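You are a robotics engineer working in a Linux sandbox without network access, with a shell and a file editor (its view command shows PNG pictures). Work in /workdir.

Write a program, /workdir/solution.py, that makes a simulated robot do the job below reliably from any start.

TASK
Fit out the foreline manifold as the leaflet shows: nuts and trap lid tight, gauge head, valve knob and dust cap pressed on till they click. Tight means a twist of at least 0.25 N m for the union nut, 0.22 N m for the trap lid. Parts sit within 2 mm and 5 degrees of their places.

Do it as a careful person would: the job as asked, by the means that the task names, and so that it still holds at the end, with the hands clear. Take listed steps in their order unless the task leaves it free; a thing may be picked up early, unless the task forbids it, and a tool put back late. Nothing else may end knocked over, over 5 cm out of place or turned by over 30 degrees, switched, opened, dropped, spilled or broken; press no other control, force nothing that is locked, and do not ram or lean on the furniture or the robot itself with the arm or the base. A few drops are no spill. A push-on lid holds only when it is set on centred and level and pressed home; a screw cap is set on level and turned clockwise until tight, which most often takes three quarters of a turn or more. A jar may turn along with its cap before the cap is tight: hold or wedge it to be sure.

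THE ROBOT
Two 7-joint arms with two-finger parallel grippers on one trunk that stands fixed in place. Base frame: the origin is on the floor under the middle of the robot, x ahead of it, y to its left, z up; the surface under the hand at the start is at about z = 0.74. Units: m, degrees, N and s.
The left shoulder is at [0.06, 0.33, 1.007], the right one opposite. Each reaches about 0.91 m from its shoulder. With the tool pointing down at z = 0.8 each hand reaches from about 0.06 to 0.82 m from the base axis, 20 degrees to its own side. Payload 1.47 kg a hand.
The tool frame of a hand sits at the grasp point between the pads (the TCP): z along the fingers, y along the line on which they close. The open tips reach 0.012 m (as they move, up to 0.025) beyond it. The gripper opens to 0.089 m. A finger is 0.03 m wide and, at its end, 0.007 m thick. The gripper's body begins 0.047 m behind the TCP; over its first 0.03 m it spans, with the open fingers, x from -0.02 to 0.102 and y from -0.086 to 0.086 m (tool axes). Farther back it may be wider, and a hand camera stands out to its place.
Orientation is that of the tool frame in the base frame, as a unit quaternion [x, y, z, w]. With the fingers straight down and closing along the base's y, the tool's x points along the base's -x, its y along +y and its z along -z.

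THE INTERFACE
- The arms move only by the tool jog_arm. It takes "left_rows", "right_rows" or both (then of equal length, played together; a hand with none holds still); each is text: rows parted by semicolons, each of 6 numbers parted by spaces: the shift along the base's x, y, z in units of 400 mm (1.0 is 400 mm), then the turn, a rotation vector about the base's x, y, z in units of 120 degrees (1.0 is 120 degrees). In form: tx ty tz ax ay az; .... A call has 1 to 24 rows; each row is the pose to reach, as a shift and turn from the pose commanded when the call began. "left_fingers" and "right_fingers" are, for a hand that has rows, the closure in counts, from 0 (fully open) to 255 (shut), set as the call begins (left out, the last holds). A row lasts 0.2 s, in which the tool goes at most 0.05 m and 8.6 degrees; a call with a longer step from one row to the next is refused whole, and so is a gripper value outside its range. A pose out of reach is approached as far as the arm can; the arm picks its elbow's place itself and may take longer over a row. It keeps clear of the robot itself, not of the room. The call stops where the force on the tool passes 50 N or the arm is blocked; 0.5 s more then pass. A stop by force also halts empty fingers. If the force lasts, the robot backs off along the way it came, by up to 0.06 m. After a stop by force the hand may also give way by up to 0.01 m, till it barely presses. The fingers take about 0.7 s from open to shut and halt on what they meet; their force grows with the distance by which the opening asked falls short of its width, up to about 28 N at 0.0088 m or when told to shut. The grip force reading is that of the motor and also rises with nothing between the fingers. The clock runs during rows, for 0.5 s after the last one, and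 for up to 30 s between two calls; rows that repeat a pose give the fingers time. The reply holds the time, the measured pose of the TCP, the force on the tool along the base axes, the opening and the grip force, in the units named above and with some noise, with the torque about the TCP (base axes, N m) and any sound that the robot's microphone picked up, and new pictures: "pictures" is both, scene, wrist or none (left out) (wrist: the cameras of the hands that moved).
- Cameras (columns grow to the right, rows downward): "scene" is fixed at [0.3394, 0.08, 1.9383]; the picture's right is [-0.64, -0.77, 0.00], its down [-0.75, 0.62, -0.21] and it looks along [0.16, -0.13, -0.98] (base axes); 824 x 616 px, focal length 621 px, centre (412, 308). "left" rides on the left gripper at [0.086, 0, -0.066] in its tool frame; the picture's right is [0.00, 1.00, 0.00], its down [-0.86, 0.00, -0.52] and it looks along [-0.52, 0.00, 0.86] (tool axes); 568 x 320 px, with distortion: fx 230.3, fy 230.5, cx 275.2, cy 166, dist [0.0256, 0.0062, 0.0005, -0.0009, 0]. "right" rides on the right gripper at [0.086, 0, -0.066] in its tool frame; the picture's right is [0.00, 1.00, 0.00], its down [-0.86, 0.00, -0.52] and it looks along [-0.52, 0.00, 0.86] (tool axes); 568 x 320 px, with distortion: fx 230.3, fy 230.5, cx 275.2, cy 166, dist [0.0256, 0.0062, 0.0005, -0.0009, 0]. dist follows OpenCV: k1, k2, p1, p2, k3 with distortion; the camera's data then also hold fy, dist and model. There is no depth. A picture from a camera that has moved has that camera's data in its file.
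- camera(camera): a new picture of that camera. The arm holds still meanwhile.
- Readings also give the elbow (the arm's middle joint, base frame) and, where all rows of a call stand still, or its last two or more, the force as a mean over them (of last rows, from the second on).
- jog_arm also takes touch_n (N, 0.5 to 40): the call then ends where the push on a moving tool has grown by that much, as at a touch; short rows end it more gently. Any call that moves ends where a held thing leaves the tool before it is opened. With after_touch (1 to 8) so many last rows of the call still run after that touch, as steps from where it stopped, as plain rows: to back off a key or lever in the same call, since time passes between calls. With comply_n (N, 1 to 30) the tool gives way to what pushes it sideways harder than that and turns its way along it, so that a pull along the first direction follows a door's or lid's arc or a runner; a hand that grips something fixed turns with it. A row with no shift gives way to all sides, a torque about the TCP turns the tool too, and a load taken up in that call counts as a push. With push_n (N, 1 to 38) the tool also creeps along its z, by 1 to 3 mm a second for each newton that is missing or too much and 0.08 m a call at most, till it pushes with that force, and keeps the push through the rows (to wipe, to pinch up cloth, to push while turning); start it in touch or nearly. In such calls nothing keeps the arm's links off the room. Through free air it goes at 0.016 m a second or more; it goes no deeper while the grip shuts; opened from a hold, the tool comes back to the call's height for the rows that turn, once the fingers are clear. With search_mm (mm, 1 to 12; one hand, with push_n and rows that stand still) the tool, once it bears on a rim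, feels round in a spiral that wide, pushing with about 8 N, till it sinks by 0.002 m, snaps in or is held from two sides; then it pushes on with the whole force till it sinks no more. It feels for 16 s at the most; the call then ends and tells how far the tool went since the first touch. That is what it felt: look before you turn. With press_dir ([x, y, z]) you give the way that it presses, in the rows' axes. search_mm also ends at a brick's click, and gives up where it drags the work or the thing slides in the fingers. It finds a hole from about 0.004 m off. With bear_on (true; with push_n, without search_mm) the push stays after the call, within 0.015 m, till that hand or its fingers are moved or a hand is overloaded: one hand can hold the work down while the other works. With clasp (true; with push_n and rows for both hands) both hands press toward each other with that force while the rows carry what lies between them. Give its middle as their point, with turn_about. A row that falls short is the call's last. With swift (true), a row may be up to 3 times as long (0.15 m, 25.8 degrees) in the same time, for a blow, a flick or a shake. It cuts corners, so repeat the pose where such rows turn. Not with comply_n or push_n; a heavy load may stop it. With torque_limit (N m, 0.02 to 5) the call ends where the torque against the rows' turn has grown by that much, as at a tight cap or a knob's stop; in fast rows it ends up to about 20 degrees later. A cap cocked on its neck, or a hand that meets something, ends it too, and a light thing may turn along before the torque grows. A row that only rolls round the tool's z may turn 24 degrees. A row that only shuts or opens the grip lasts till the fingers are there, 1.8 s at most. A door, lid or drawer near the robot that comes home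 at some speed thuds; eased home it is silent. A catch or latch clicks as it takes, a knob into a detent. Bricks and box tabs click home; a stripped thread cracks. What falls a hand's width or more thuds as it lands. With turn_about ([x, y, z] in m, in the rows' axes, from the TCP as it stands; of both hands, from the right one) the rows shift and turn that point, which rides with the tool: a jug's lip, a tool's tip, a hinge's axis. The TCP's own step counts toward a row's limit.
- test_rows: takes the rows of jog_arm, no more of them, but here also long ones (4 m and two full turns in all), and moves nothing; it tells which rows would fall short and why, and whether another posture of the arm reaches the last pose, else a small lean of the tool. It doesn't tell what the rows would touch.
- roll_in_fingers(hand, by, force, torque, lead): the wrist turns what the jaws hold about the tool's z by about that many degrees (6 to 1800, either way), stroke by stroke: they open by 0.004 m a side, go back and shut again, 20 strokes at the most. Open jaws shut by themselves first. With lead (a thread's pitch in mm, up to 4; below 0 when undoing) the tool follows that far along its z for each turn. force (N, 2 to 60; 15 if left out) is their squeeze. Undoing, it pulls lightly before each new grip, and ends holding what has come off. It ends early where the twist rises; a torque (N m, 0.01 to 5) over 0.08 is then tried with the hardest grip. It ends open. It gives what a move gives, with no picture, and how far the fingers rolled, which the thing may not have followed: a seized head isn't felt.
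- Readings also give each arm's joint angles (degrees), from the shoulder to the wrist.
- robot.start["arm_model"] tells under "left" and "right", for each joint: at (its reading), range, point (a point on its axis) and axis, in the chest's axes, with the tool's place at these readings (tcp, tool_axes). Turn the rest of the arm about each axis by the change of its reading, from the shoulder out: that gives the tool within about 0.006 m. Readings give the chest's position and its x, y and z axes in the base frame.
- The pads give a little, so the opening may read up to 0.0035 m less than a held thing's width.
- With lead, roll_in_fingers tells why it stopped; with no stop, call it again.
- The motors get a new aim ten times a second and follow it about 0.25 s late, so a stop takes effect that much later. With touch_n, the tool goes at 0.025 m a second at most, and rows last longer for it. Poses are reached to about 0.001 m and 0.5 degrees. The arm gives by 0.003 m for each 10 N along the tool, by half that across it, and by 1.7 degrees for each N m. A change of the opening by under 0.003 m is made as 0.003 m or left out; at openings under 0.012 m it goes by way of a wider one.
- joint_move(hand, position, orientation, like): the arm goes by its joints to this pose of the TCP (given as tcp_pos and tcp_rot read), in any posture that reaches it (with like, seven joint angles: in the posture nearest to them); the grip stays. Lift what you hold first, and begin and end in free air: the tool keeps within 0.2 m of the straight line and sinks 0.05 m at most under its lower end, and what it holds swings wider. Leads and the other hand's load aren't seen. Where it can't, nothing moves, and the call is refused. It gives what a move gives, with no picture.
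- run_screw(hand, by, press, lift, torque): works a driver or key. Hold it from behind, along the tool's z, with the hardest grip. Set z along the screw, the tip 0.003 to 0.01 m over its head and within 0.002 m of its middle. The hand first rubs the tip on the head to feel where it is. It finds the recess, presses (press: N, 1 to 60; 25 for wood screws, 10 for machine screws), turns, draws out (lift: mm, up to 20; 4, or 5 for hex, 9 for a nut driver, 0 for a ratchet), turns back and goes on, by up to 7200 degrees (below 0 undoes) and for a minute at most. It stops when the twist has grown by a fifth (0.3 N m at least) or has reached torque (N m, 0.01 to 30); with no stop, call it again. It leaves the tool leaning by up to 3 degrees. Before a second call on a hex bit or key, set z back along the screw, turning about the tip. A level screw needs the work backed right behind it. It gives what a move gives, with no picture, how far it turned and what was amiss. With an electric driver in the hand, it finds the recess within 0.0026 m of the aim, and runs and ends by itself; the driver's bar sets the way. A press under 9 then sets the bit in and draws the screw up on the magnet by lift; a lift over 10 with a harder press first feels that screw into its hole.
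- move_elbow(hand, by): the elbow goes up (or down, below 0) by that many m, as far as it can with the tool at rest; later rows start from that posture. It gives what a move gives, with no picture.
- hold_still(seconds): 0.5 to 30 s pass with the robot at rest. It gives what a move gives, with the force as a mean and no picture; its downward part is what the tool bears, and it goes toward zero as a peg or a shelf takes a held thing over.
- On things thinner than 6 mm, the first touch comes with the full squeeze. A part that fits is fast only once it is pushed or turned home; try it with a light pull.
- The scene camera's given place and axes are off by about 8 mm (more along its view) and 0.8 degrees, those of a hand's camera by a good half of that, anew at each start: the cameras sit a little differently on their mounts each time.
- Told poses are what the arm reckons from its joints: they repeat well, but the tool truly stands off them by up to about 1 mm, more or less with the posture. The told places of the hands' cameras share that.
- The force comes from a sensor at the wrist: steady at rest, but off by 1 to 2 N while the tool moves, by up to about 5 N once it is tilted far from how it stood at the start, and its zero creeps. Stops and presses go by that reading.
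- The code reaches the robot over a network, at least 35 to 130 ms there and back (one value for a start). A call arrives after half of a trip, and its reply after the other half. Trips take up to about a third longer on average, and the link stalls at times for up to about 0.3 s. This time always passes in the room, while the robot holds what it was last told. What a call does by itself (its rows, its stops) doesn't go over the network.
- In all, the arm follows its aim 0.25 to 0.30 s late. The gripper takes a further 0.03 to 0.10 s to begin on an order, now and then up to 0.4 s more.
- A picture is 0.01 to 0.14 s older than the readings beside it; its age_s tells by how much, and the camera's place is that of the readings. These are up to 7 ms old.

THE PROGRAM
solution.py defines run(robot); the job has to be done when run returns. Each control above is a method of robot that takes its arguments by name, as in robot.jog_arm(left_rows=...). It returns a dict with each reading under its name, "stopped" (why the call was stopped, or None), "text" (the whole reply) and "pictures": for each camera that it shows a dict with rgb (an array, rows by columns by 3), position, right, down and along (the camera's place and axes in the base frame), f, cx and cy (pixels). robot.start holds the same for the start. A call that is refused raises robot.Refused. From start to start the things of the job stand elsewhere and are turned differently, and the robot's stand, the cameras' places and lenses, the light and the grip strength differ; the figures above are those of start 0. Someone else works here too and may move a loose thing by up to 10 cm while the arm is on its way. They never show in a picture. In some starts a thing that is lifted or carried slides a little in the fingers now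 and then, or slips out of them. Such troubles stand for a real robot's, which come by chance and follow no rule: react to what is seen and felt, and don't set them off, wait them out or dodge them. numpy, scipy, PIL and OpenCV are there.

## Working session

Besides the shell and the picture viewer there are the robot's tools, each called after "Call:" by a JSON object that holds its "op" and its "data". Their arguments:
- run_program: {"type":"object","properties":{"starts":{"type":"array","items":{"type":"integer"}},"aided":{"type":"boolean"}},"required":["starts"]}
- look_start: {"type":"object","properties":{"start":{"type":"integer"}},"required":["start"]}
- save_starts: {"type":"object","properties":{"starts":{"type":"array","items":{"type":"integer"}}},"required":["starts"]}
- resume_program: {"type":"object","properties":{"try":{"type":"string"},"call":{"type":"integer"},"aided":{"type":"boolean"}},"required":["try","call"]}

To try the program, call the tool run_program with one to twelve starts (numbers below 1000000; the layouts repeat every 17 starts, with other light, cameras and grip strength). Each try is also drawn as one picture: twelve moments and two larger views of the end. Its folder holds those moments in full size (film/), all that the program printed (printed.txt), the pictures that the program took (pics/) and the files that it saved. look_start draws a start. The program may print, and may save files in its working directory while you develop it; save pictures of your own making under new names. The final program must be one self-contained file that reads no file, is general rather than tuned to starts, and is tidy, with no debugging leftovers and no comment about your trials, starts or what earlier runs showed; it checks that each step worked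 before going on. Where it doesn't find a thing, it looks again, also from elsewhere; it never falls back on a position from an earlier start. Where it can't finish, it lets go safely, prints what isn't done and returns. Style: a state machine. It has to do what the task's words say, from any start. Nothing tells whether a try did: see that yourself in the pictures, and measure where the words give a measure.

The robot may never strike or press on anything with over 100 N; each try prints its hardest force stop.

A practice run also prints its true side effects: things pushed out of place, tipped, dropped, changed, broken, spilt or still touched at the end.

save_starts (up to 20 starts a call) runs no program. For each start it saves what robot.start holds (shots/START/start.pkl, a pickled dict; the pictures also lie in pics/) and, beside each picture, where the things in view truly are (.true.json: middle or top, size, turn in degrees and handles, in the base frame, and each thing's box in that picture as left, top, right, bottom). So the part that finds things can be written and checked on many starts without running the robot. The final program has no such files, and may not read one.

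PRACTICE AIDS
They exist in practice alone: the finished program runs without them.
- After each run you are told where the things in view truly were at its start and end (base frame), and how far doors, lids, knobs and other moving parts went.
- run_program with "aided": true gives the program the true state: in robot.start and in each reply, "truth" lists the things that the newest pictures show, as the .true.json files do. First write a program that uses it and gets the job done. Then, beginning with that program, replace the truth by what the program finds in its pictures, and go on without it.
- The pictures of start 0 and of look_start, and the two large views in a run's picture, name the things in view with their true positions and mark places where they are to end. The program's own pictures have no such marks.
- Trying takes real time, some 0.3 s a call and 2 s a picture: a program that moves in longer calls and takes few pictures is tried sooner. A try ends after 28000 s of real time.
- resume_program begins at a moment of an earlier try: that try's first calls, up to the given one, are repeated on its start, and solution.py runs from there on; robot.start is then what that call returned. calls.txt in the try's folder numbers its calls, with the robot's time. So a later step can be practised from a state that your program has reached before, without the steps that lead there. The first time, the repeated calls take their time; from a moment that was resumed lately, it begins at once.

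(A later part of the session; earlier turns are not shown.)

Call:
{"op": "run_program", "data": {"starts": [34,35,36,37,38,39,40,41,42,43,44,45], "aided": true}}

```text
start 34: the program ran to its end; ended at 359 s after 189 calls; force stops 0; side effects: none; picture: runs/020_start34/film.png
truly, at the start (base frame, m): small centring ring middle [0.511, 0.255, 0.745], turned -144.0 degrees; gauge tube middle [0.76, -0.162, 0.766], turned -23.0 degrees; small centring ring middle [0.766, -0.029, 0.745], turned 54.0 degrees; valve housing middle [0.574, -0.007, 0.763], turned -149.0 degrees; small centring ring middle [0.49, -0.319, 0.745], turned 146.0 degrees; blanking stopper middle [0.873, -0.435, 0.756], turned 163.0 degrees; small centring ring middle [0.812, 0.136, 0.745], turned 20.0 degrees; hose nozzle middle [0.786, -0.273, 0.765], turned 32.0 degrees; drying cartridge middle [0.756, 0.213, 0.763], turned 0.0 degrees; large centring ring middle [0.67, 0.24, 0.745], turned 176.0 degrees; union nut middle [0.681, 0.109, 0.752], turned -176.0 degrees; union nut middle [0.506, 0.125, 0.752], turned -63.0 degrees; union nut middle [0.501, -0.065, 0.752], turned -96.0 degrees; union nut middle [0.6, 0.121, 0.752], turned 167.0 degrees; gauge head middle [0.51, -0.249, 0.758], turned 42.0 degrees; valve knob middle [0.696, -0.409, 0.748], turned 164.0 degrees
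truly, at the end (base frame, m): small centring ring middle [0.511, 0.255, 0.745], turned -144.0 degrees; gauge tube middle [0.76, -0.162, 0.766], turned -23.0 degrees; small centring ring middle [0.766, -0.029, 0.745], turned 54.0 degrees; valve housing middle [0.574, -0.007, 0.763], turned -149.0 degrees; small centring ring middle [0.49, -0.319, 0.745], turned 146.0 degrees; blanking stopper middle [0.873, -0.435, 0.756], turned 163.0 degrees; small centring ring middle [0.812, 0.136, 0.745], turned 20.0 degrees; hose nozzle middle [0.786, -0.273, 0.765], turned 32.0 degrees; drying cartridge middle [0.756, 0.213, 0.763], turned 0.0 degrees; large centring ring middle [0.67, 0.24, 0.745], turned 176.0 degrees; union nut middle [0.539, 0.034, 0.752], turned 72.0 degrees; union nut middle [0.506, 0.125, 0.752], turned -63.0 degrees; union nut middle [0.501, -0.065, 0.752], turned -96.0 degrees; union nut middle [0.6, 0.121, 0.752], turned 167.0 degrees; gauge head middle [0.586, 0.213, 0.758], turned 135.0 degrees; valve knob middle [0.696, -0.409, 0.748], turned 164.0 degrees
['gauge head 0', 'valve housing: list index out of range', 'union nut: no turning grip']

start 35: the program ran to its end; ended at 323 s after 169 calls; force stops 0; side effects: none; picture: runs/020_start35/film.png
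truly, at the start (base frame, m): small centring ring middle [0.38, 0.049, 0.745], turned -70.0 degrees; gauge tube middle [0.429, -0.098, 0.766], turned -109.0 degrees; small centring ring middle [0.661, 0.209, 0.745], turned 48.0 degrees; valve housing middle [0.547, -0.291, 0.763], turned 36.0 degrees; small centring ring middle [0.67, 0.039, 0.745], turned 127.0 degrees; blanking stopper middle [0.671, -0.102, 0.756], turned -172.0 degrees; small centring ring middle [0.493, 0.09, 0.745], turned 104.0 degrees; hose nozzle middle [0.432, -0.259, 0.765], turned -135.0 degrees; drying cartridge middle [0.405, 0.357, 0.763], turned 16.0 degrees; large centring ring middle [0.494, 0.351, 0.745], turned 124.0 degrees; union nut middle [0.436, 0.249, 0.752], turned -119.0 degrees; union nut middle [0.752, 0.382, 0.752], turned -123.0 degrees; union nut middle [0.477, 0.161, 0.752], turned -146.0 degrees; union nut middle [0.339, -0.044, 0.752], turned 50.0 degrees; gauge head middle [0.461, 0.007, 0.758], turned 116.0 degrees; valve knob middle [0.374, -0.171, 0.748], turned -133.0 degrees
truly, at the end (base frame, m): small centring ring middle [0.38, 0.049, 0.745], turned -70.0 degrees; gauge tube middle [0.429, -0.098, 0.766], turned -109.0 degrees; small centring ring middle [0.661, 0.209, 0.745], turned 48.0 degrees; valve housing middle [0.547, -0.291, 0.763], turned 36.0 degrees; small centring ring middle [0.67, 0.039, 0.745], turned 127.0 degrees; blanking stopper middle [0.397, 0.122, 0.755], turned -173.0 degrees; small centring ring middle [0.493, 0.09, 0.745], turned 104.0 degrees; hose nozzle middle [0.432, -0.259, 0.765], turned -135.0 degrees; drying cartridge middle [0.405, 0.357, 0.763], turned 16.0 degrees; large centring ring middle [0.494, 0.351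, 0.745], turned 124.0 degrees; union nut middle [0.436, 0.249, 0.752], turned -119.0 degrees; union nut middle [0.752, 0.382, 0.752], turned -123.0 degrees; union nut middle [0.477, 0.161, 0.752], turned -146.0 degrees; union nut middle [0.339, -0.044, 0.752], turned 50.0 degrees; gauge head middle [0.461, 0.007, 0.758], turned 116.0 degrees; valve knob middle [0.501, -0.235, 0.748], turned -179.0 degrees
['trap lid: gone', 'blanking stopper: no turning grip', 'valve knob: no turning grip']

start 36: the program ran to its end; ended at 438 s after 235 calls; force stops 0; side effects: none; picture: runs/020_start36/film.png
truly, at the start (base frame, m): small centring ring middle [0.428, 0.233, 0.745], turned 134.0 degrees; gauge tube middle [0.409, -0.179, 0.766], turned -93.0 degrees; small centring ring middle [0.339, 0.487, 0.745], turned -99.0 degrees; valve housing middle [0.338, -0.27, 0.763], turned 98.0 degrees; small centring ring middle [0.644, -0.078, 0.745], turned 103.0 degrees; blanking stopper middle [0.457, -0.308, 0.756], turned 121.0 degrees; small centring ring middle [0.625, 0.229, 0.745], turned 0.0 degrees; hose nozzle middle [0.607, 0.075, 0.765], turned 36.0 degrees; drying cartridge middle [0.584, 0.361, 0.763], turned -50.0 degrees; large centring ring middle [0.414, 0.422, 0.745], turned 93.0 degrees; union nut middle [0.355, 0.332, 0.752], turned 114.0 degrees; union nut middle [0.516, 0.496, 0.752], turned -163.0 degrees; union nut middle [0.287, 0.149, 0.752], turned -170.0 degrees; union nut middle [0.405, 0.131, 0.752], turned -148.0 degrees; gauge head middle [0.4, -0.015, 0.758], turned 77.0 degrees; valve knob middle [0.342, -0.205, 0.748], turned -103.0 degrees
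truly, at the end (base frame, m): small centring ring middle [0.428, 0.233, 0.745], turned 134.0 degrees; gauge tube middle [0.421, 0.055, 0.766], turned -99.0 degrees; small centring ring middle [0.339, 0.487, 0.745], turned -99.0 degrees; valve housing middle [0.338, -0.27, 0.763], turned 98.0 degrees; small centring ring middle [0.644, -0.078, 0.745], turned 103.0 degrees; blanking stopper middle [0.457, -0.308, 0.756], turned 121.0 degrees; small centring ring middle [0.625, 0.229, 0.745], turned 0.0 degrees; hose nozzle middle [0.607, 0.075, 0.765], turned 36.0 degrees; drying cartridge middle [0.584, 0.361, 0.763], turned -50.0 degrees; large centring ring middle [0.414, 0.422, 0.745], turned 93.0 degrees; union nut middle [0.349, 0.087, 0.752], turned 128.0 degrees; union nut middle [0.516, 0.496, 0.752], turned -163.0 degrees; union nut middle [0.287, 0.149, 0.752], turned -170.0 degrees; union nut middle [0.405, 0.131, 0.752], turned -148.0 degrees; gauge head middle [0.4, -0.015, 0.758], turned 77.0 degrees; valve knob middle [0.342, -0.205, 0.748], turned -103.0 degrees
['union nut 0', 'gauge tube: no turning grip']

start 37: the program ran to its end; ended at 369 s after 199 calls; force stops 0; side effects: none; picture: runs/020_start37/film.png
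truly, at the start (base frame, m): small centring ring middle [0.551, 0.142, 0.745], turned 135.0 degrees; gauge tube middle [0.617, -0.304, 0.766], turned 39.0 degrees; small centring ring middle [0.424, 0.376, 0.745], turned -42.0 degrees; valve housing middle [0.798, 0.127, 0.763], turned 81.0 degrees; small centring ring middle [0.575, 0.238, 0.745], turned -92.0 degrees; blanking stopper middle [0.429, -0.389, 0.756], turned -151.0 degrees; small centring ring middle [0.534, -0.155, 0.745], turned -178.0 degrees; hose nozzle middle [0.699, -0.107, 0.765], turned -45.0 degrees; drying cartridge middle [0.637, 0.3, 0.763], turned -137.0 degrees; large centring ring middle [0.707, -0.007, 0.745], turned -95.0 degrees; union nut middle [0.719, 0.368, 0.752], turned -54.0 degrees; union nut middle [0.464, 0.188, 0.752], turned 95.0 degrees; union nut middle [0.426, 0.076, 0.752], turned -94.0 degrees; union nut middle [0.488, -0.023, 0.752], turned -175.0 degrees; gauge head middle [0.506, -0.217, 0.758], turned -173.0 degrees; valve knob middle [0.547, -0.366, 0.748], turned 127.0 degrees
truly, at the end (base frame, m): small centring ring middle [0.551, 0.142, 0.745], turned 135.0 degrees; gauge tube middle [0.617, -0.304, 0.766], turned 39.0 degrees; small centring ring middle [0.424, 0.376, 0.745], turned -42.0 degrees; valve housing middle [0.798, 0.127, 0.763], turned 81.0 degrees; small centring ring middle [0.575, 0.238, 0.745], turned -92.0 degrees; blanking stopper middle [0.429, -0.389, 0.756], turned -151.0 degrees; small centring ring middle [0.534, -0.155, 0.745], turned -178.0 degrees; hose nozzle middle [0.535, -0.285, 0.765], turned -38.0 degrees; drying cartridge middle [0.564, 0.345, 0.763], turned -104.0 degrees; large centring ring middle [0.707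, -0.007, 0.745], turned -95.0 degrees; union nut middle [0.719, 0.368, 0.752], turned -54.0 degrees; union nut middle [0.464, 0.188, 0.752], turned 95.0 degrees; union nut middle [0.426, 0.076, 0.752], turned -94.0 degrees; union nut middle [0.488, -0.023, 0.752], turned -175.0 degrees; gauge head middle [0.506, -0.217, 0.758], turned -173.0 degrees; valve knob middle [0.55, -0.353, 0.757], turned 86.0 degrees
['valve knob: no turning grip', 'hose nozzle: no turning grip', 'drying cartridge 0']

start 38: the program ran to its end; ended at 202 s after 110 calls; force stops 0; side effects: none; picture: runs/020_start38/film.png
truly, at the start (base frame, m): small centring ring middle [0.569, -0.109, 0.745], turned 101.0 degrees; gauge tube middle [0.668, -0.3, 0.766], turned -170.0 degrees; small centring ring middle [0.56, 0.189, 0.745], turned 39.0 degrees; valve housing middle [0.566, -0.208, 0.763], turned -48.0 degrees; small centring ring middle [0.493, -0.148, 0.745], turned 74.0 degrees; blanking stopper middle [0.516, -0.4, 0.756], turned 26.0 degrees; small centring ring middle [0.587, -0.301, 0.745], turned -169.0 degrees; hose nozzle middle [0.774, -0.004, 0.765], turned -138.0 degrees; drying cartridge middle [0.585, 0.348, 0.763], turned 140.0 degrees; large centring ring middle [0.785, 0.316, 0.745], turned -107.0 degrees; union nut middle [0.667, 0.311, 0.752], turned 135.0 degrees; union nut middle [0.522, 0.078, 0.752], turned -112.0 degrees; union nut middle [0.568, -0.015, 0.752], turned -84.0 degrees; union nut middle [0.779, 0.144, 0.752], turned 35.0 degrees; gauge head middle [0.497, -0.259, 0.758], turned -76.0 degrees; valve knob middle [0.597, -0.408, 0.748], turned -21.0 degrees
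truly, at the end (base frame, m): small centring ring middle [0.569, -0.109, 0.745], turned 101.0 degrees; gauge tube middle [0.668, -0.3, 0.766], turned -170.0 degrees; small centring ring middle [0.56, 0.189, 0.745], turned 39.0 degrees; valve housing middle [0.555, -0.195, 0.763], turned -46.0 degrees; small centring ring middle [0.493, -0.148, 0.745], turned 74.0 degrees; blanking stopper middle [0.516, -0.4, 0.756], turned 26.0 degrees; small centring ring middle [0.587, -0.301, 0.745], turned -169.0 degrees; hose nozzle middle [0.774, -0.004, 0.765], turned -138.0 degrees; drying cartridge middle [0.585, 0.348, 0.763], turned 140.0 degrees; large centring ring middle [0.785, 0.316, 0.745], turned -107.0 degrees; union nut middle [0.663, 0.301, 0.752], turned 134.0 degrees; union nut middle [0.522, 0.078, 0.752], turned -112.0 degrees; union nut middle [0.568, -0.015, 0.752], turned -84.0 degrees; union nut middle [0.779, 0.144, 0.752], turned 35.0 degrees; gauge head middle [0.526, -0.27, 0.758], turned -107.0 degrees; valve knob middle [0.597, -0.408, 0.748], turned -21.0 degrees
['gauge head: no turning grip', 'valve housing: no turning grip', 'union nut: the union nut left the fingers']

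start 39: the program ran to its end; ended at 229 s after 126 calls; force stops 0; side effects: none; picture: runs/020_start39/film.png
truly, at the start (base frame, m): small centring ring middle [0.736, -0.064, 0.745], turned -58.0 degrees; gauge tube middle [0.531, -0.181, 0.766], turned 149.0 degrees; small centring ring middle [0.673, 0.22, 0.745], turned 28.0 degrees; valve housing middle [0.524, -0.076, 0.763], turned 86.0 degrees; small centring ring middle [0.428, -0.011, 0.745], turned -156.0 degrees; blanking stopper middle [0.5, -0.313, 0.756], turned -4.0 degrees; small centring ring middle [0.726, 0.016, 0.745], turned 167.0 degrees; hose nozzle middle [0.426, -0.128, 0.765], turned -102.0 degrees; drying cartridge middle [0.712, 0.146, 0.763], turned -61.0 degrees; large centring ring middle [0.534, 0.189, 0.745], turned 53.0 degrees; union nut middle [0.428, 0.21, 0.752], turned -96.0 degrees; union nut middle [0.419, 0.129, 0.752], turned -100.0 degrees; union nut middle [0.532, 0.098, 0.752], turned 173.0 degrees; union nut middle [0.526, 0.296, 0.752], turned -62.0 degrees; gauge head middle [0.456, -0.207, 0.758], turned -73.0 degrees; valve knob middle [0.693, -0.26, 0.748], turned -122.0 degrees
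truly, at the end (base frame, m): small centring ring middle [0.736, -0.064, 0.745], turned -58.0 degrees; gauge tube middle [0.531, -0.181, 0.766], turned 149.0 degrees; small centring ring middle [0.673, 0.22, 0.745], turned 28.0 degrees; valve housing middle [0.524, -0.076, 0.763], turned 86.0 degrees; small centring ring middle [0.428, -0.011, 0.745], turned -156.0 degrees; blanking stopper middle [0.445, -0.261, 0.755], turned 114.0 degrees; small centring ring middle [0.726, 0.016, 0.745], turned 167.0 degrees; hose nozzle middle [0.426, -0.128, 0.765], turned -102.0 degrees; drying cartridge middle [0.712, 0.146, 0.763], turned -61.0 degrees; large centring ring middle [0.534, 0.189, 0.745], turned 53.0 degrees; union nut middle [0.428, 0.21, 0.752], turned -96.0 degrees; union nut middle [0.419, 0.129, 0.752], turned -100.0 degrees; union nut middle [0.532, 0.098, 0.752], turned 173.0 degrees; union nut middle [0.526, 0.296, 0.752], turned -62.0 degrees; gauge head middle [0.456, -0.207, 0.758], turned -73.0 degrees; valve knob middle [0.505, 0.015, 0.748], turned -20.0 degrees
['trap lid: gone', 'blanking stopper: the bench is not free there', 'valve knob: no turning grip']

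start 40: the program ran to its end; ended at 514 s after 270 calls; force stops 0; side effects: none; picture: runs/020_start40/film.png
truly, at the start (base frame, m): small centring ring middle [0.468, 0.085, 0.745], turned -86.0 degrees; gauge tube middle [0.449, -0.388, 0.766], turned 87.0 degrees; small centring ring middle [0.706, -0.162, 0.745], turned -130.0 degrees; valve housing middle [0.527, -0.324, 0.763], turned 26.0 degrees; small centring ring middle [0.704, -0.09, 0.745], turned -127.0 degrees; blanking stopper middle [0.689, -0.234, 0.756], turned 152.0 degrees; small centring ring middle [0.494, -0.498, 0.745], turned -62.0 degrees; hose nozzle middle [0.72, -0.449, 0.765], turned -146.0 degrees; drying cartridge middle [0.673, 0.138, 0.763], turned -70.0 degrees; large centring ring middle [0.6, 0.216, 0.745], turned 166.0 degrees; union nut middle [0.516, 0.277, 0.752], turned 12.0 degrees; union nut middle [0.449, 0.006, 0.752], turned 107.0 degrees; union nut middle [0.533, 0.019, 0.752], turned -10.0 degrees; union nut middle [0.522, -0.091, 0.752], turned -43.0 degrees; gauge head middle [0.526, -0.175, 0.758], turned -9.0 degrees; valve knob middle [0.641, -0.387, 0.748], turned 170.0 degrees
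truly, at the end (base frame, m): small centring ring middle [0.468, 0.085, 0.745], turned -86.0 degrees; gauge tube middle [0.527, -0.419, 0.766], turned 18.0 degrees; small centring ring middle [0.706, -0.162, 0.745], turned -130.0 degrees; valve housing middle [0.527, -0.324, 0.763], turned 26.0 degrees; small centring ring middle [0.704, -0.09, 0.745], turned -127.0 degrees; blanking stopper middle [0.689, -0.234, 0.756], turned 152.0 degrees; small centring ring middle [0.494, -0.498, 0.745], turned -62.0 degrees; hose nozzle middle [0.72, -0.449, 0.765], turned -146.0 degrees; drying cartridge middle [0.673, 0.138, 0.763], turned -70.0 degrees; large centring ring middle [0.6, 0.216, 0.745], turned 166.0 degrees; union nut middle [0.54, 0.228, 0.752], turned 73.0 degrees; union nut middle [0.449, 0.006, 0.752], turned 107.0 degrees; union nut middle [0.533, 0.019, 0.752], turned -10.0 degrees; union nut middle [0.522, -0.091, 0.752], turned -43.0 degrees; gauge head middle [0.526, -0.175, 0.758], turned -9.0 degrees; valve knob middle [0.641, -0.387, 0.748], turned 170.0 degrees
['union nut 0', 'gauge tube 0', 'dust cap: gone']

start 41: the program ran to its end; ended at 312 s after 170 calls; force stops 0; side effects: none; picture: runs/020_start41/film.png
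truly, at the start (base frame, m): small centring ring middle [0.733, 0.126, 0.745], turned 5.0 degrees; gauge tube middle [0.547, -0.325, 0.766], turned 134.0 degrees; small centring ring middle [0.767, -0.104, 0.745], turned -95.0 degrees; valve housing middle [0.54, -0.25, 0.763], turned 51.0 degrees; small centring ring middle [0.591, -0.082, 0.745], turned -13.0 degrees; blanking stopper middle [0.573, -0.435, 0.756], turned -169.0 degrees; small centring ring middle [0.563, 0.008, 0.745], turned -89.0 degrees; hose nozzle middle [0.745, -0.29, 0.765], turned -95.0 degrees; drying cartridge middle [0.536, 0.256, 0.763], turned -55.0 degrees; large centring ring middle [0.598, 0.13, 0.745], turned -56.0 degrees; union nut middle [0.621, 0.284, 0.752], turned 72.0 degrees; union nut middle [0.737, 0.225, 0.752], turned 138.0 degrees; union nut middle [0.491, -0.016, 0.752], turned -100.0 degrees; union nut middle [0.49, -0.105, 0.752], turned -178.0 degrees; gauge head middle [0.483, 0.082, 0.758], turned -100.0 degrees; valve knob middle [0.472, -0.454, 0.748], turned -150.0 degrees
truly, at the end (base frame, m): small centring ring middle [0.733, 0.126, 0.745], turned 5.0 degrees; gauge tube middle [0.547, -0.325, 0.766], turned 134.0 degrees; small centring ring middle [0.767, -0.104, 0.745], turned -95.0 degrees; valve housing middle [0.544, -0.253, 0.763], turned 54.0 degrees; small centring ring middle [0.591, -0.082, 0.745], turned -13.0 degrees; blanking stopper middle [0.573, -0.435, 0.756], turned -169.0 degrees; small centring ring middle [0.563, 0.008, 0.745], turned -89.0 degrees; hose nozzle middle [0.556, -0.16, 0.765], turned -79.0 degrees; drying cartridge middle [0.557, 0.214, 0.763], turned -27.0 degrees; large centring ring middle [0.598, 0.13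, 0.745], turned -56.0 degrees; union nut middle [0.621, 0.284, 0.752], turned 72.0 degrees; union nut middle [0.737, 0.225, 0.752], turned 138.0 degrees; union nut middle [0.491, -0.016, 0.752], turned -100.0 degrees; union nut middle [0.49, -0.105, 0.752], turned -178.0 degrees; gauge head middle [0.483, 0.082, 0.758], turned -100.0 degrees; valve knob middle [0.51, -0.22, 0.748], turned 130.0 degrees
['valve knob: no turning grip', 'hose nozzle: no turning grip', 'drying cartridge 0']

start 42: the program ran to its end; ended at 252 s after 151 calls; force stops 0; side effects: none; picture: runs/020_start42/film.png
truly, at the start (base frame, m): small centring ring middle [0.438, 0.141, 0.745], turned 44.0 degrees; gauge tube middle [0.363, -0.397, 0.766], turned -72.0 degrees; small centring ring middle [0.248, -0.272, 0.745], turned 56.0 degrees; valve housing middle [0.346, -0.205, 0.763], turned -107.0 degrees; small centring ring middle [0.516, 0.062, 0.745], turned 57.0 degrees; blanking stopper middle [0.513, -0.146, 0.756], turned -42.0 degrees; small centring ring middle [0.239, -0.447, 0.745], turned 164.0 degrees; hose nozzle middle [0.52, -0.349, 0.765], turned -119.0 degrees; drying cartridge middle [0.321, 0.121, 0.763], turned 30.0 degrees; large centring ring middle [0.245, 0.166, 0.745], turned 83.0 degrees; union nut middle [0.557, 0.168, 0.752], turned -108.0 degrees; union nut middle [0.286, 0.032, 0.752], turned -47.0 degrees; union nut middle [0.36, 0.274, 0.752], turned 123.0 degrees; union nut middle [0.508, -0.033, 0.752], turned -94.0 degrees; gauge head middle [0.303, -0.059, 0.758], turned -13.0 degrees; valve knob middle [0.338, -0.297, 0.748], turned 27.0 degrees
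truly, at the end (base frame, m): small centring ring middle [0.438, 0.141, 0.745], turned 44.0 degrees; gauge tube middle [0.363, -0.397, 0.766], turned -72.0 degrees; small centring ring middle [0.248, -0.272, 0.745], turned 56.0 degrees; valve housing middle [0.305, -0.176, 0.763], turned -160.0 degrees; small centring ring middle [0.516, 0.062, 0.745], turned 57.0 degrees; blanking stopper middle [0.513, -0.146, 0.756], turned -42.0 degrees; small centring ring middle [0.239, -0.447, 0.745], turned 164.0 degrees; hose nozzle middle [0.52, -0.349, 0.765], turned -119.0 degrees; drying cartridge middle [0.321, 0.121, 0.763], turned 30.0 degrees; large centring ring middle [0.245, 0.166, 0.745], turned 83.0 degrees; union nut middle [0.557, 0.168, 0.752], turned -108.0 degrees; union nut middle [0.286, 0.032, 0.752], turned -47.0 degrees; union nut middle [0.5, 0.125, 0.752], turned 168.0 degrees; union nut middle [0.508, -0.033, 0.752], turned -94.0 degrees; gauge head middle [0.29, -0.086, 0.758], turned -106.0 degrees; valve knob middle [0.338, -0.297, 0.748], turned 27.0 degrees
['gauge head: no turning grip', 'valve housing: no turning grip', 'union nut: no turning grip']

start 43: the program ran to its end; ended at 236 s after 132 calls; force stops 0; side effects: none; picture: runs/020_start43/film.png
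truly, at the start (base frame, m): small centring ring middle [0.501, 0.239, 0.745], turned -111.0 degrees; gauge tube middle [0.479, -0.087, 0.766], turned 2.0 degrees; small centring ring middle [0.467, -0.014, 0.745], turned 161.0 degrees; valve housing middle [0.403, 0.092, 0.763], turned 163.0 degrees; small centring ring middle [0.388, -0.027, 0.745], turned -145.0 degrees; blanking stopper middle [0.399, -0.099, 0.756], turned 175.0 degrees; small centring ring middle [0.653, 0.164, 0.745], turned -104.0 degrees; hose nozzle middle [0.505, -0.197, 0.765], turned -54.0 degrees; drying cartridge middle [0.707, 0.282, 0.763], turned 49.0 degrees; large centring ring middle [0.61, 0.362, 0.745], turned 158.0 degrees; union nut middle [0.443, 0.403, 0.752], turned -113.0 degrees; union nut middle [0.487, 0.125, 0.752], turned -110.0 degrees; union nut middle [0.643, 0.048, 0.752], turned -152.0 degrees; union nut middle [0.427, 0.317, 0.752], turned 132.0 degrees; gauge head middle [0.651, -0.075, 0.758], turned -79.0 degrees; valve knob middle [0.419, -0.262, 0.748], turned -163.0 degrees
truly, at the end (base frame, m): small centring ring middle [0.501, 0.239, 0.745], turned -111.0 degrees; gauge tube middle [0.479, -0.087, 0.766], turned 2.0 degrees; small centring ring middle [0.467, -0.014, 0.745], turned 161.0 degrees; valve housing middle [0.403, 0.092, 0.763], turned 163.0 degrees; small centring ring middle [0.388, -0.027, 0.745], turned -145.0 degrees; blanking stopper middle [0.455, 0.05, 0.756], turned -105.0 degrees; small centring ring middle [0.653, 0.164, 0.745], turned -104.0 degrees; hose nozzle middle [0.505, -0.197, 0.765], turned -54.0 degrees; drying cartridge middle [0.707, 0.282, 0.763], turned 49.0 degrees; large centring ring middle [0.61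, 0.362, 0.745], turned 158.0 degrees; union nut middle [0.443, 0.403, 0.752], turned -113.0 degrees; union nut middle [0.487, 0.125, 0.752], turned -110.0 degrees; union nut middle [0.643, 0.048, 0.752], turned -152.0 degrees; union nut middle [0.427, 0.317, 0.752], turned 132.0 degrees; gauge head middle [0.651, -0.075, 0.758], turned -79.0 degrees; valve knob middle [0.38, -0.13, 0.748], turned -161.0 degrees
['trap lid: gone', 'blanking stopper: no turning grip']

start 44: the program ran to its end; ended at 317 s after 169 calls; force stops 0; side effects: none; picture: runs/020_start44/film.png
truly, at the start (base frame, m): small centring ring middle [0.486, 0.239, 0.745], turned 20.0 degrees; gauge tube middle [0.896, -0.318, 0.766], turned -134.0 degrees; small centring ring middle [0.759, -0.043, 0.745], turned 156.0 degrees; valve housing middle [0.574, -0.162, 0.763], turned 14.0 degrees; small centring ring middle [0.5, -0.099, 0.745], turned 19.0 degrees; blanking stopper middle [0.692, -0.447, 0.756], turned -139.0 degrees; small centring ring middle [0.593, -0.092, 0.745], turned -17.0 degrees; hose nozzle middle [0.581, -0.015, 0.765], turned 142.0 degrees; drying cartridge middle [0.756, -0.13, 0.763], turned 128.0 degrees; large centring ring middle [0.599, 0.111, 0.745], turned 9.0 degrees; union nut middle [0.734, 0.187, 0.752], turned -57.0 degrees; union nut middle [0.645, 0.205, 0.752], turned -71.0 degrees; union nut middle [0.518, 0.068, 0.752], turned -57.0 degrees; union nut middle [0.492, -0.027, 0.752], turned -71.0 degrees; gauge head middle [0.472, -0.289, 0.758], turned -157.0 degrees; valve knob middle [0.754, -0.239, 0.748], turned -159.0 degrees
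truly, at the end (base frame, m): 
['union nut: gone', 'gauge tube: gone', 'dust cap: gone']

start 45: the program ran to its end; ended at 319 s after 166 calls; force stops 0; side effects: none; picture: runs/020_start45/film.png
truly, at the start (base frame, m): small centring ring middle [0.534, -0.055, 0.745], turned 45.0 degrees; gauge tube middle [0.579, -0.312, 0.766], turned -119.0 degrees; small centring ring middle [0.579, 0.282, 0.745], turned 10.0 degrees; valve housing middle [0.707, 0.189, 0.763], turned -113.0 degrees; small centring ring middle [0.545, 0.187, 0.745], turned -160.0 degrees; blanking stopper middle [0.448, -0.267, 0.756], turned 157.0 degrees; small centring ring middle [0.711, 0.037, 0.745], turned -122.0 degrees; hose nozzle middle [0.714, -0.043, 0.765], turned -133.0 degrees; drying cartridge middle [0.509, 0.318, 0.763], turned 71.0 degrees; large centring ring middle [0.474, 0.4, 0.745], turned 126.0 degrees; union nut middle [0.607, 0.441, 0.752], turned -167.0 degrees; union nut middle [0.514, 0.069, 0.752], turned -147.0 degrees; union nut middle [0.47, 0.211, 0.752], turned -54.0 degrees; union nut middle [0.418, 0.06, 0.752], turned 36.0 degrees; gauge head middle [0.464, -0.043, 0.758], turned 50.0 degrees; valve knob middle [0.451, -0.13, 0.748], turned -177.0 degrees
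truly, at the end (base frame, m): small centring ring middle [0.534, -0.055, 0.745], turned 45.0 degrees; gauge tube middle [0.579, -0.312, 0.766], turned -119.0 degrees; small centring ring middle [0.579, 0.282, 0.745], turned 10.0 degrees; valve housing middle [0.707, 0.189, 0.763], turned -113.0 degrees; small centring ring middle [0.545, 0.187, 0.745], turned -160.0 degrees; blanking stopper middle [0.448, -0.267, 0.756], turned 157.0 degrees; small centring ring middle [0.711, 0.037, 0.745], turned -122.0 degrees; hose nozzle middle [0.61, -0.25, 0.765], turned -149.0 degrees; drying cartridge middle [0.565, 0.365, 0.763], turned 105.0 degrees; large centring ring middle [0.474, 0.4, 0.745], turned 126.0 degrees; union nut middle [0.607, 0.441, 0.752], turned -167.0 degrees; union nut middle [0.514, 0.069, 0.752], turned -147.0 degrees; union nut middle [0.47, 0.211, 0.752], turned -54.0 degrees; union nut middle [0.418, 0.06, 0.752], turned 36.0 degrees; gauge head middle [0.464, -0.043, 0.758], turned 50.0 degrees; valve knob middle [0.476, -0.145, 0.748], turned 100.0 degrees
['valve knob: no turning grip', 'hose nozzle: no turning grip', 'drying cartridge 0']
```

```bash
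cd /workdir; ls; cd dev; ls; wc -l src/*.py
```

```text
dev
pics
runs
shots
solution.py
start0
T8.pkl
build.py
c8.npy
c8b.npy
cal1.py
corr.pkl
devtail.py
drops.py
e1.py
e10.py
e2.py
e3.py
e4.py
e5.py
e8.py
e9.py
extra.pkl
fitshape.py
geo.py
leaf.pkl
lg.py
lib.py
lm.py
man.pkl
mkdata.py
mkexp.py
mkexp2.py
mklooks.py
mkpairs.py
mont.py
p1.py
p2.py
pp.py
prof.py
pv.py
recal.py
rect.py
sab1.py
slides.py
src
src_v1
t1.py
t10.py
t11.py
t12.py
t13.py
t14.py
t15.py
t2.py
t3.py
t4.py
t5.py
t6.py
t7.py
t8.py
t9.py
tr.py
u1.py
xlib.py
    45 src/a_head.py
   310 src/b_shapes.py
   148 src/c_view.py
   302 src/d_find.py
   260 src/e_arm.py
   298 src/f_plan.py
   791 src/g_job.py
  2154 total
```

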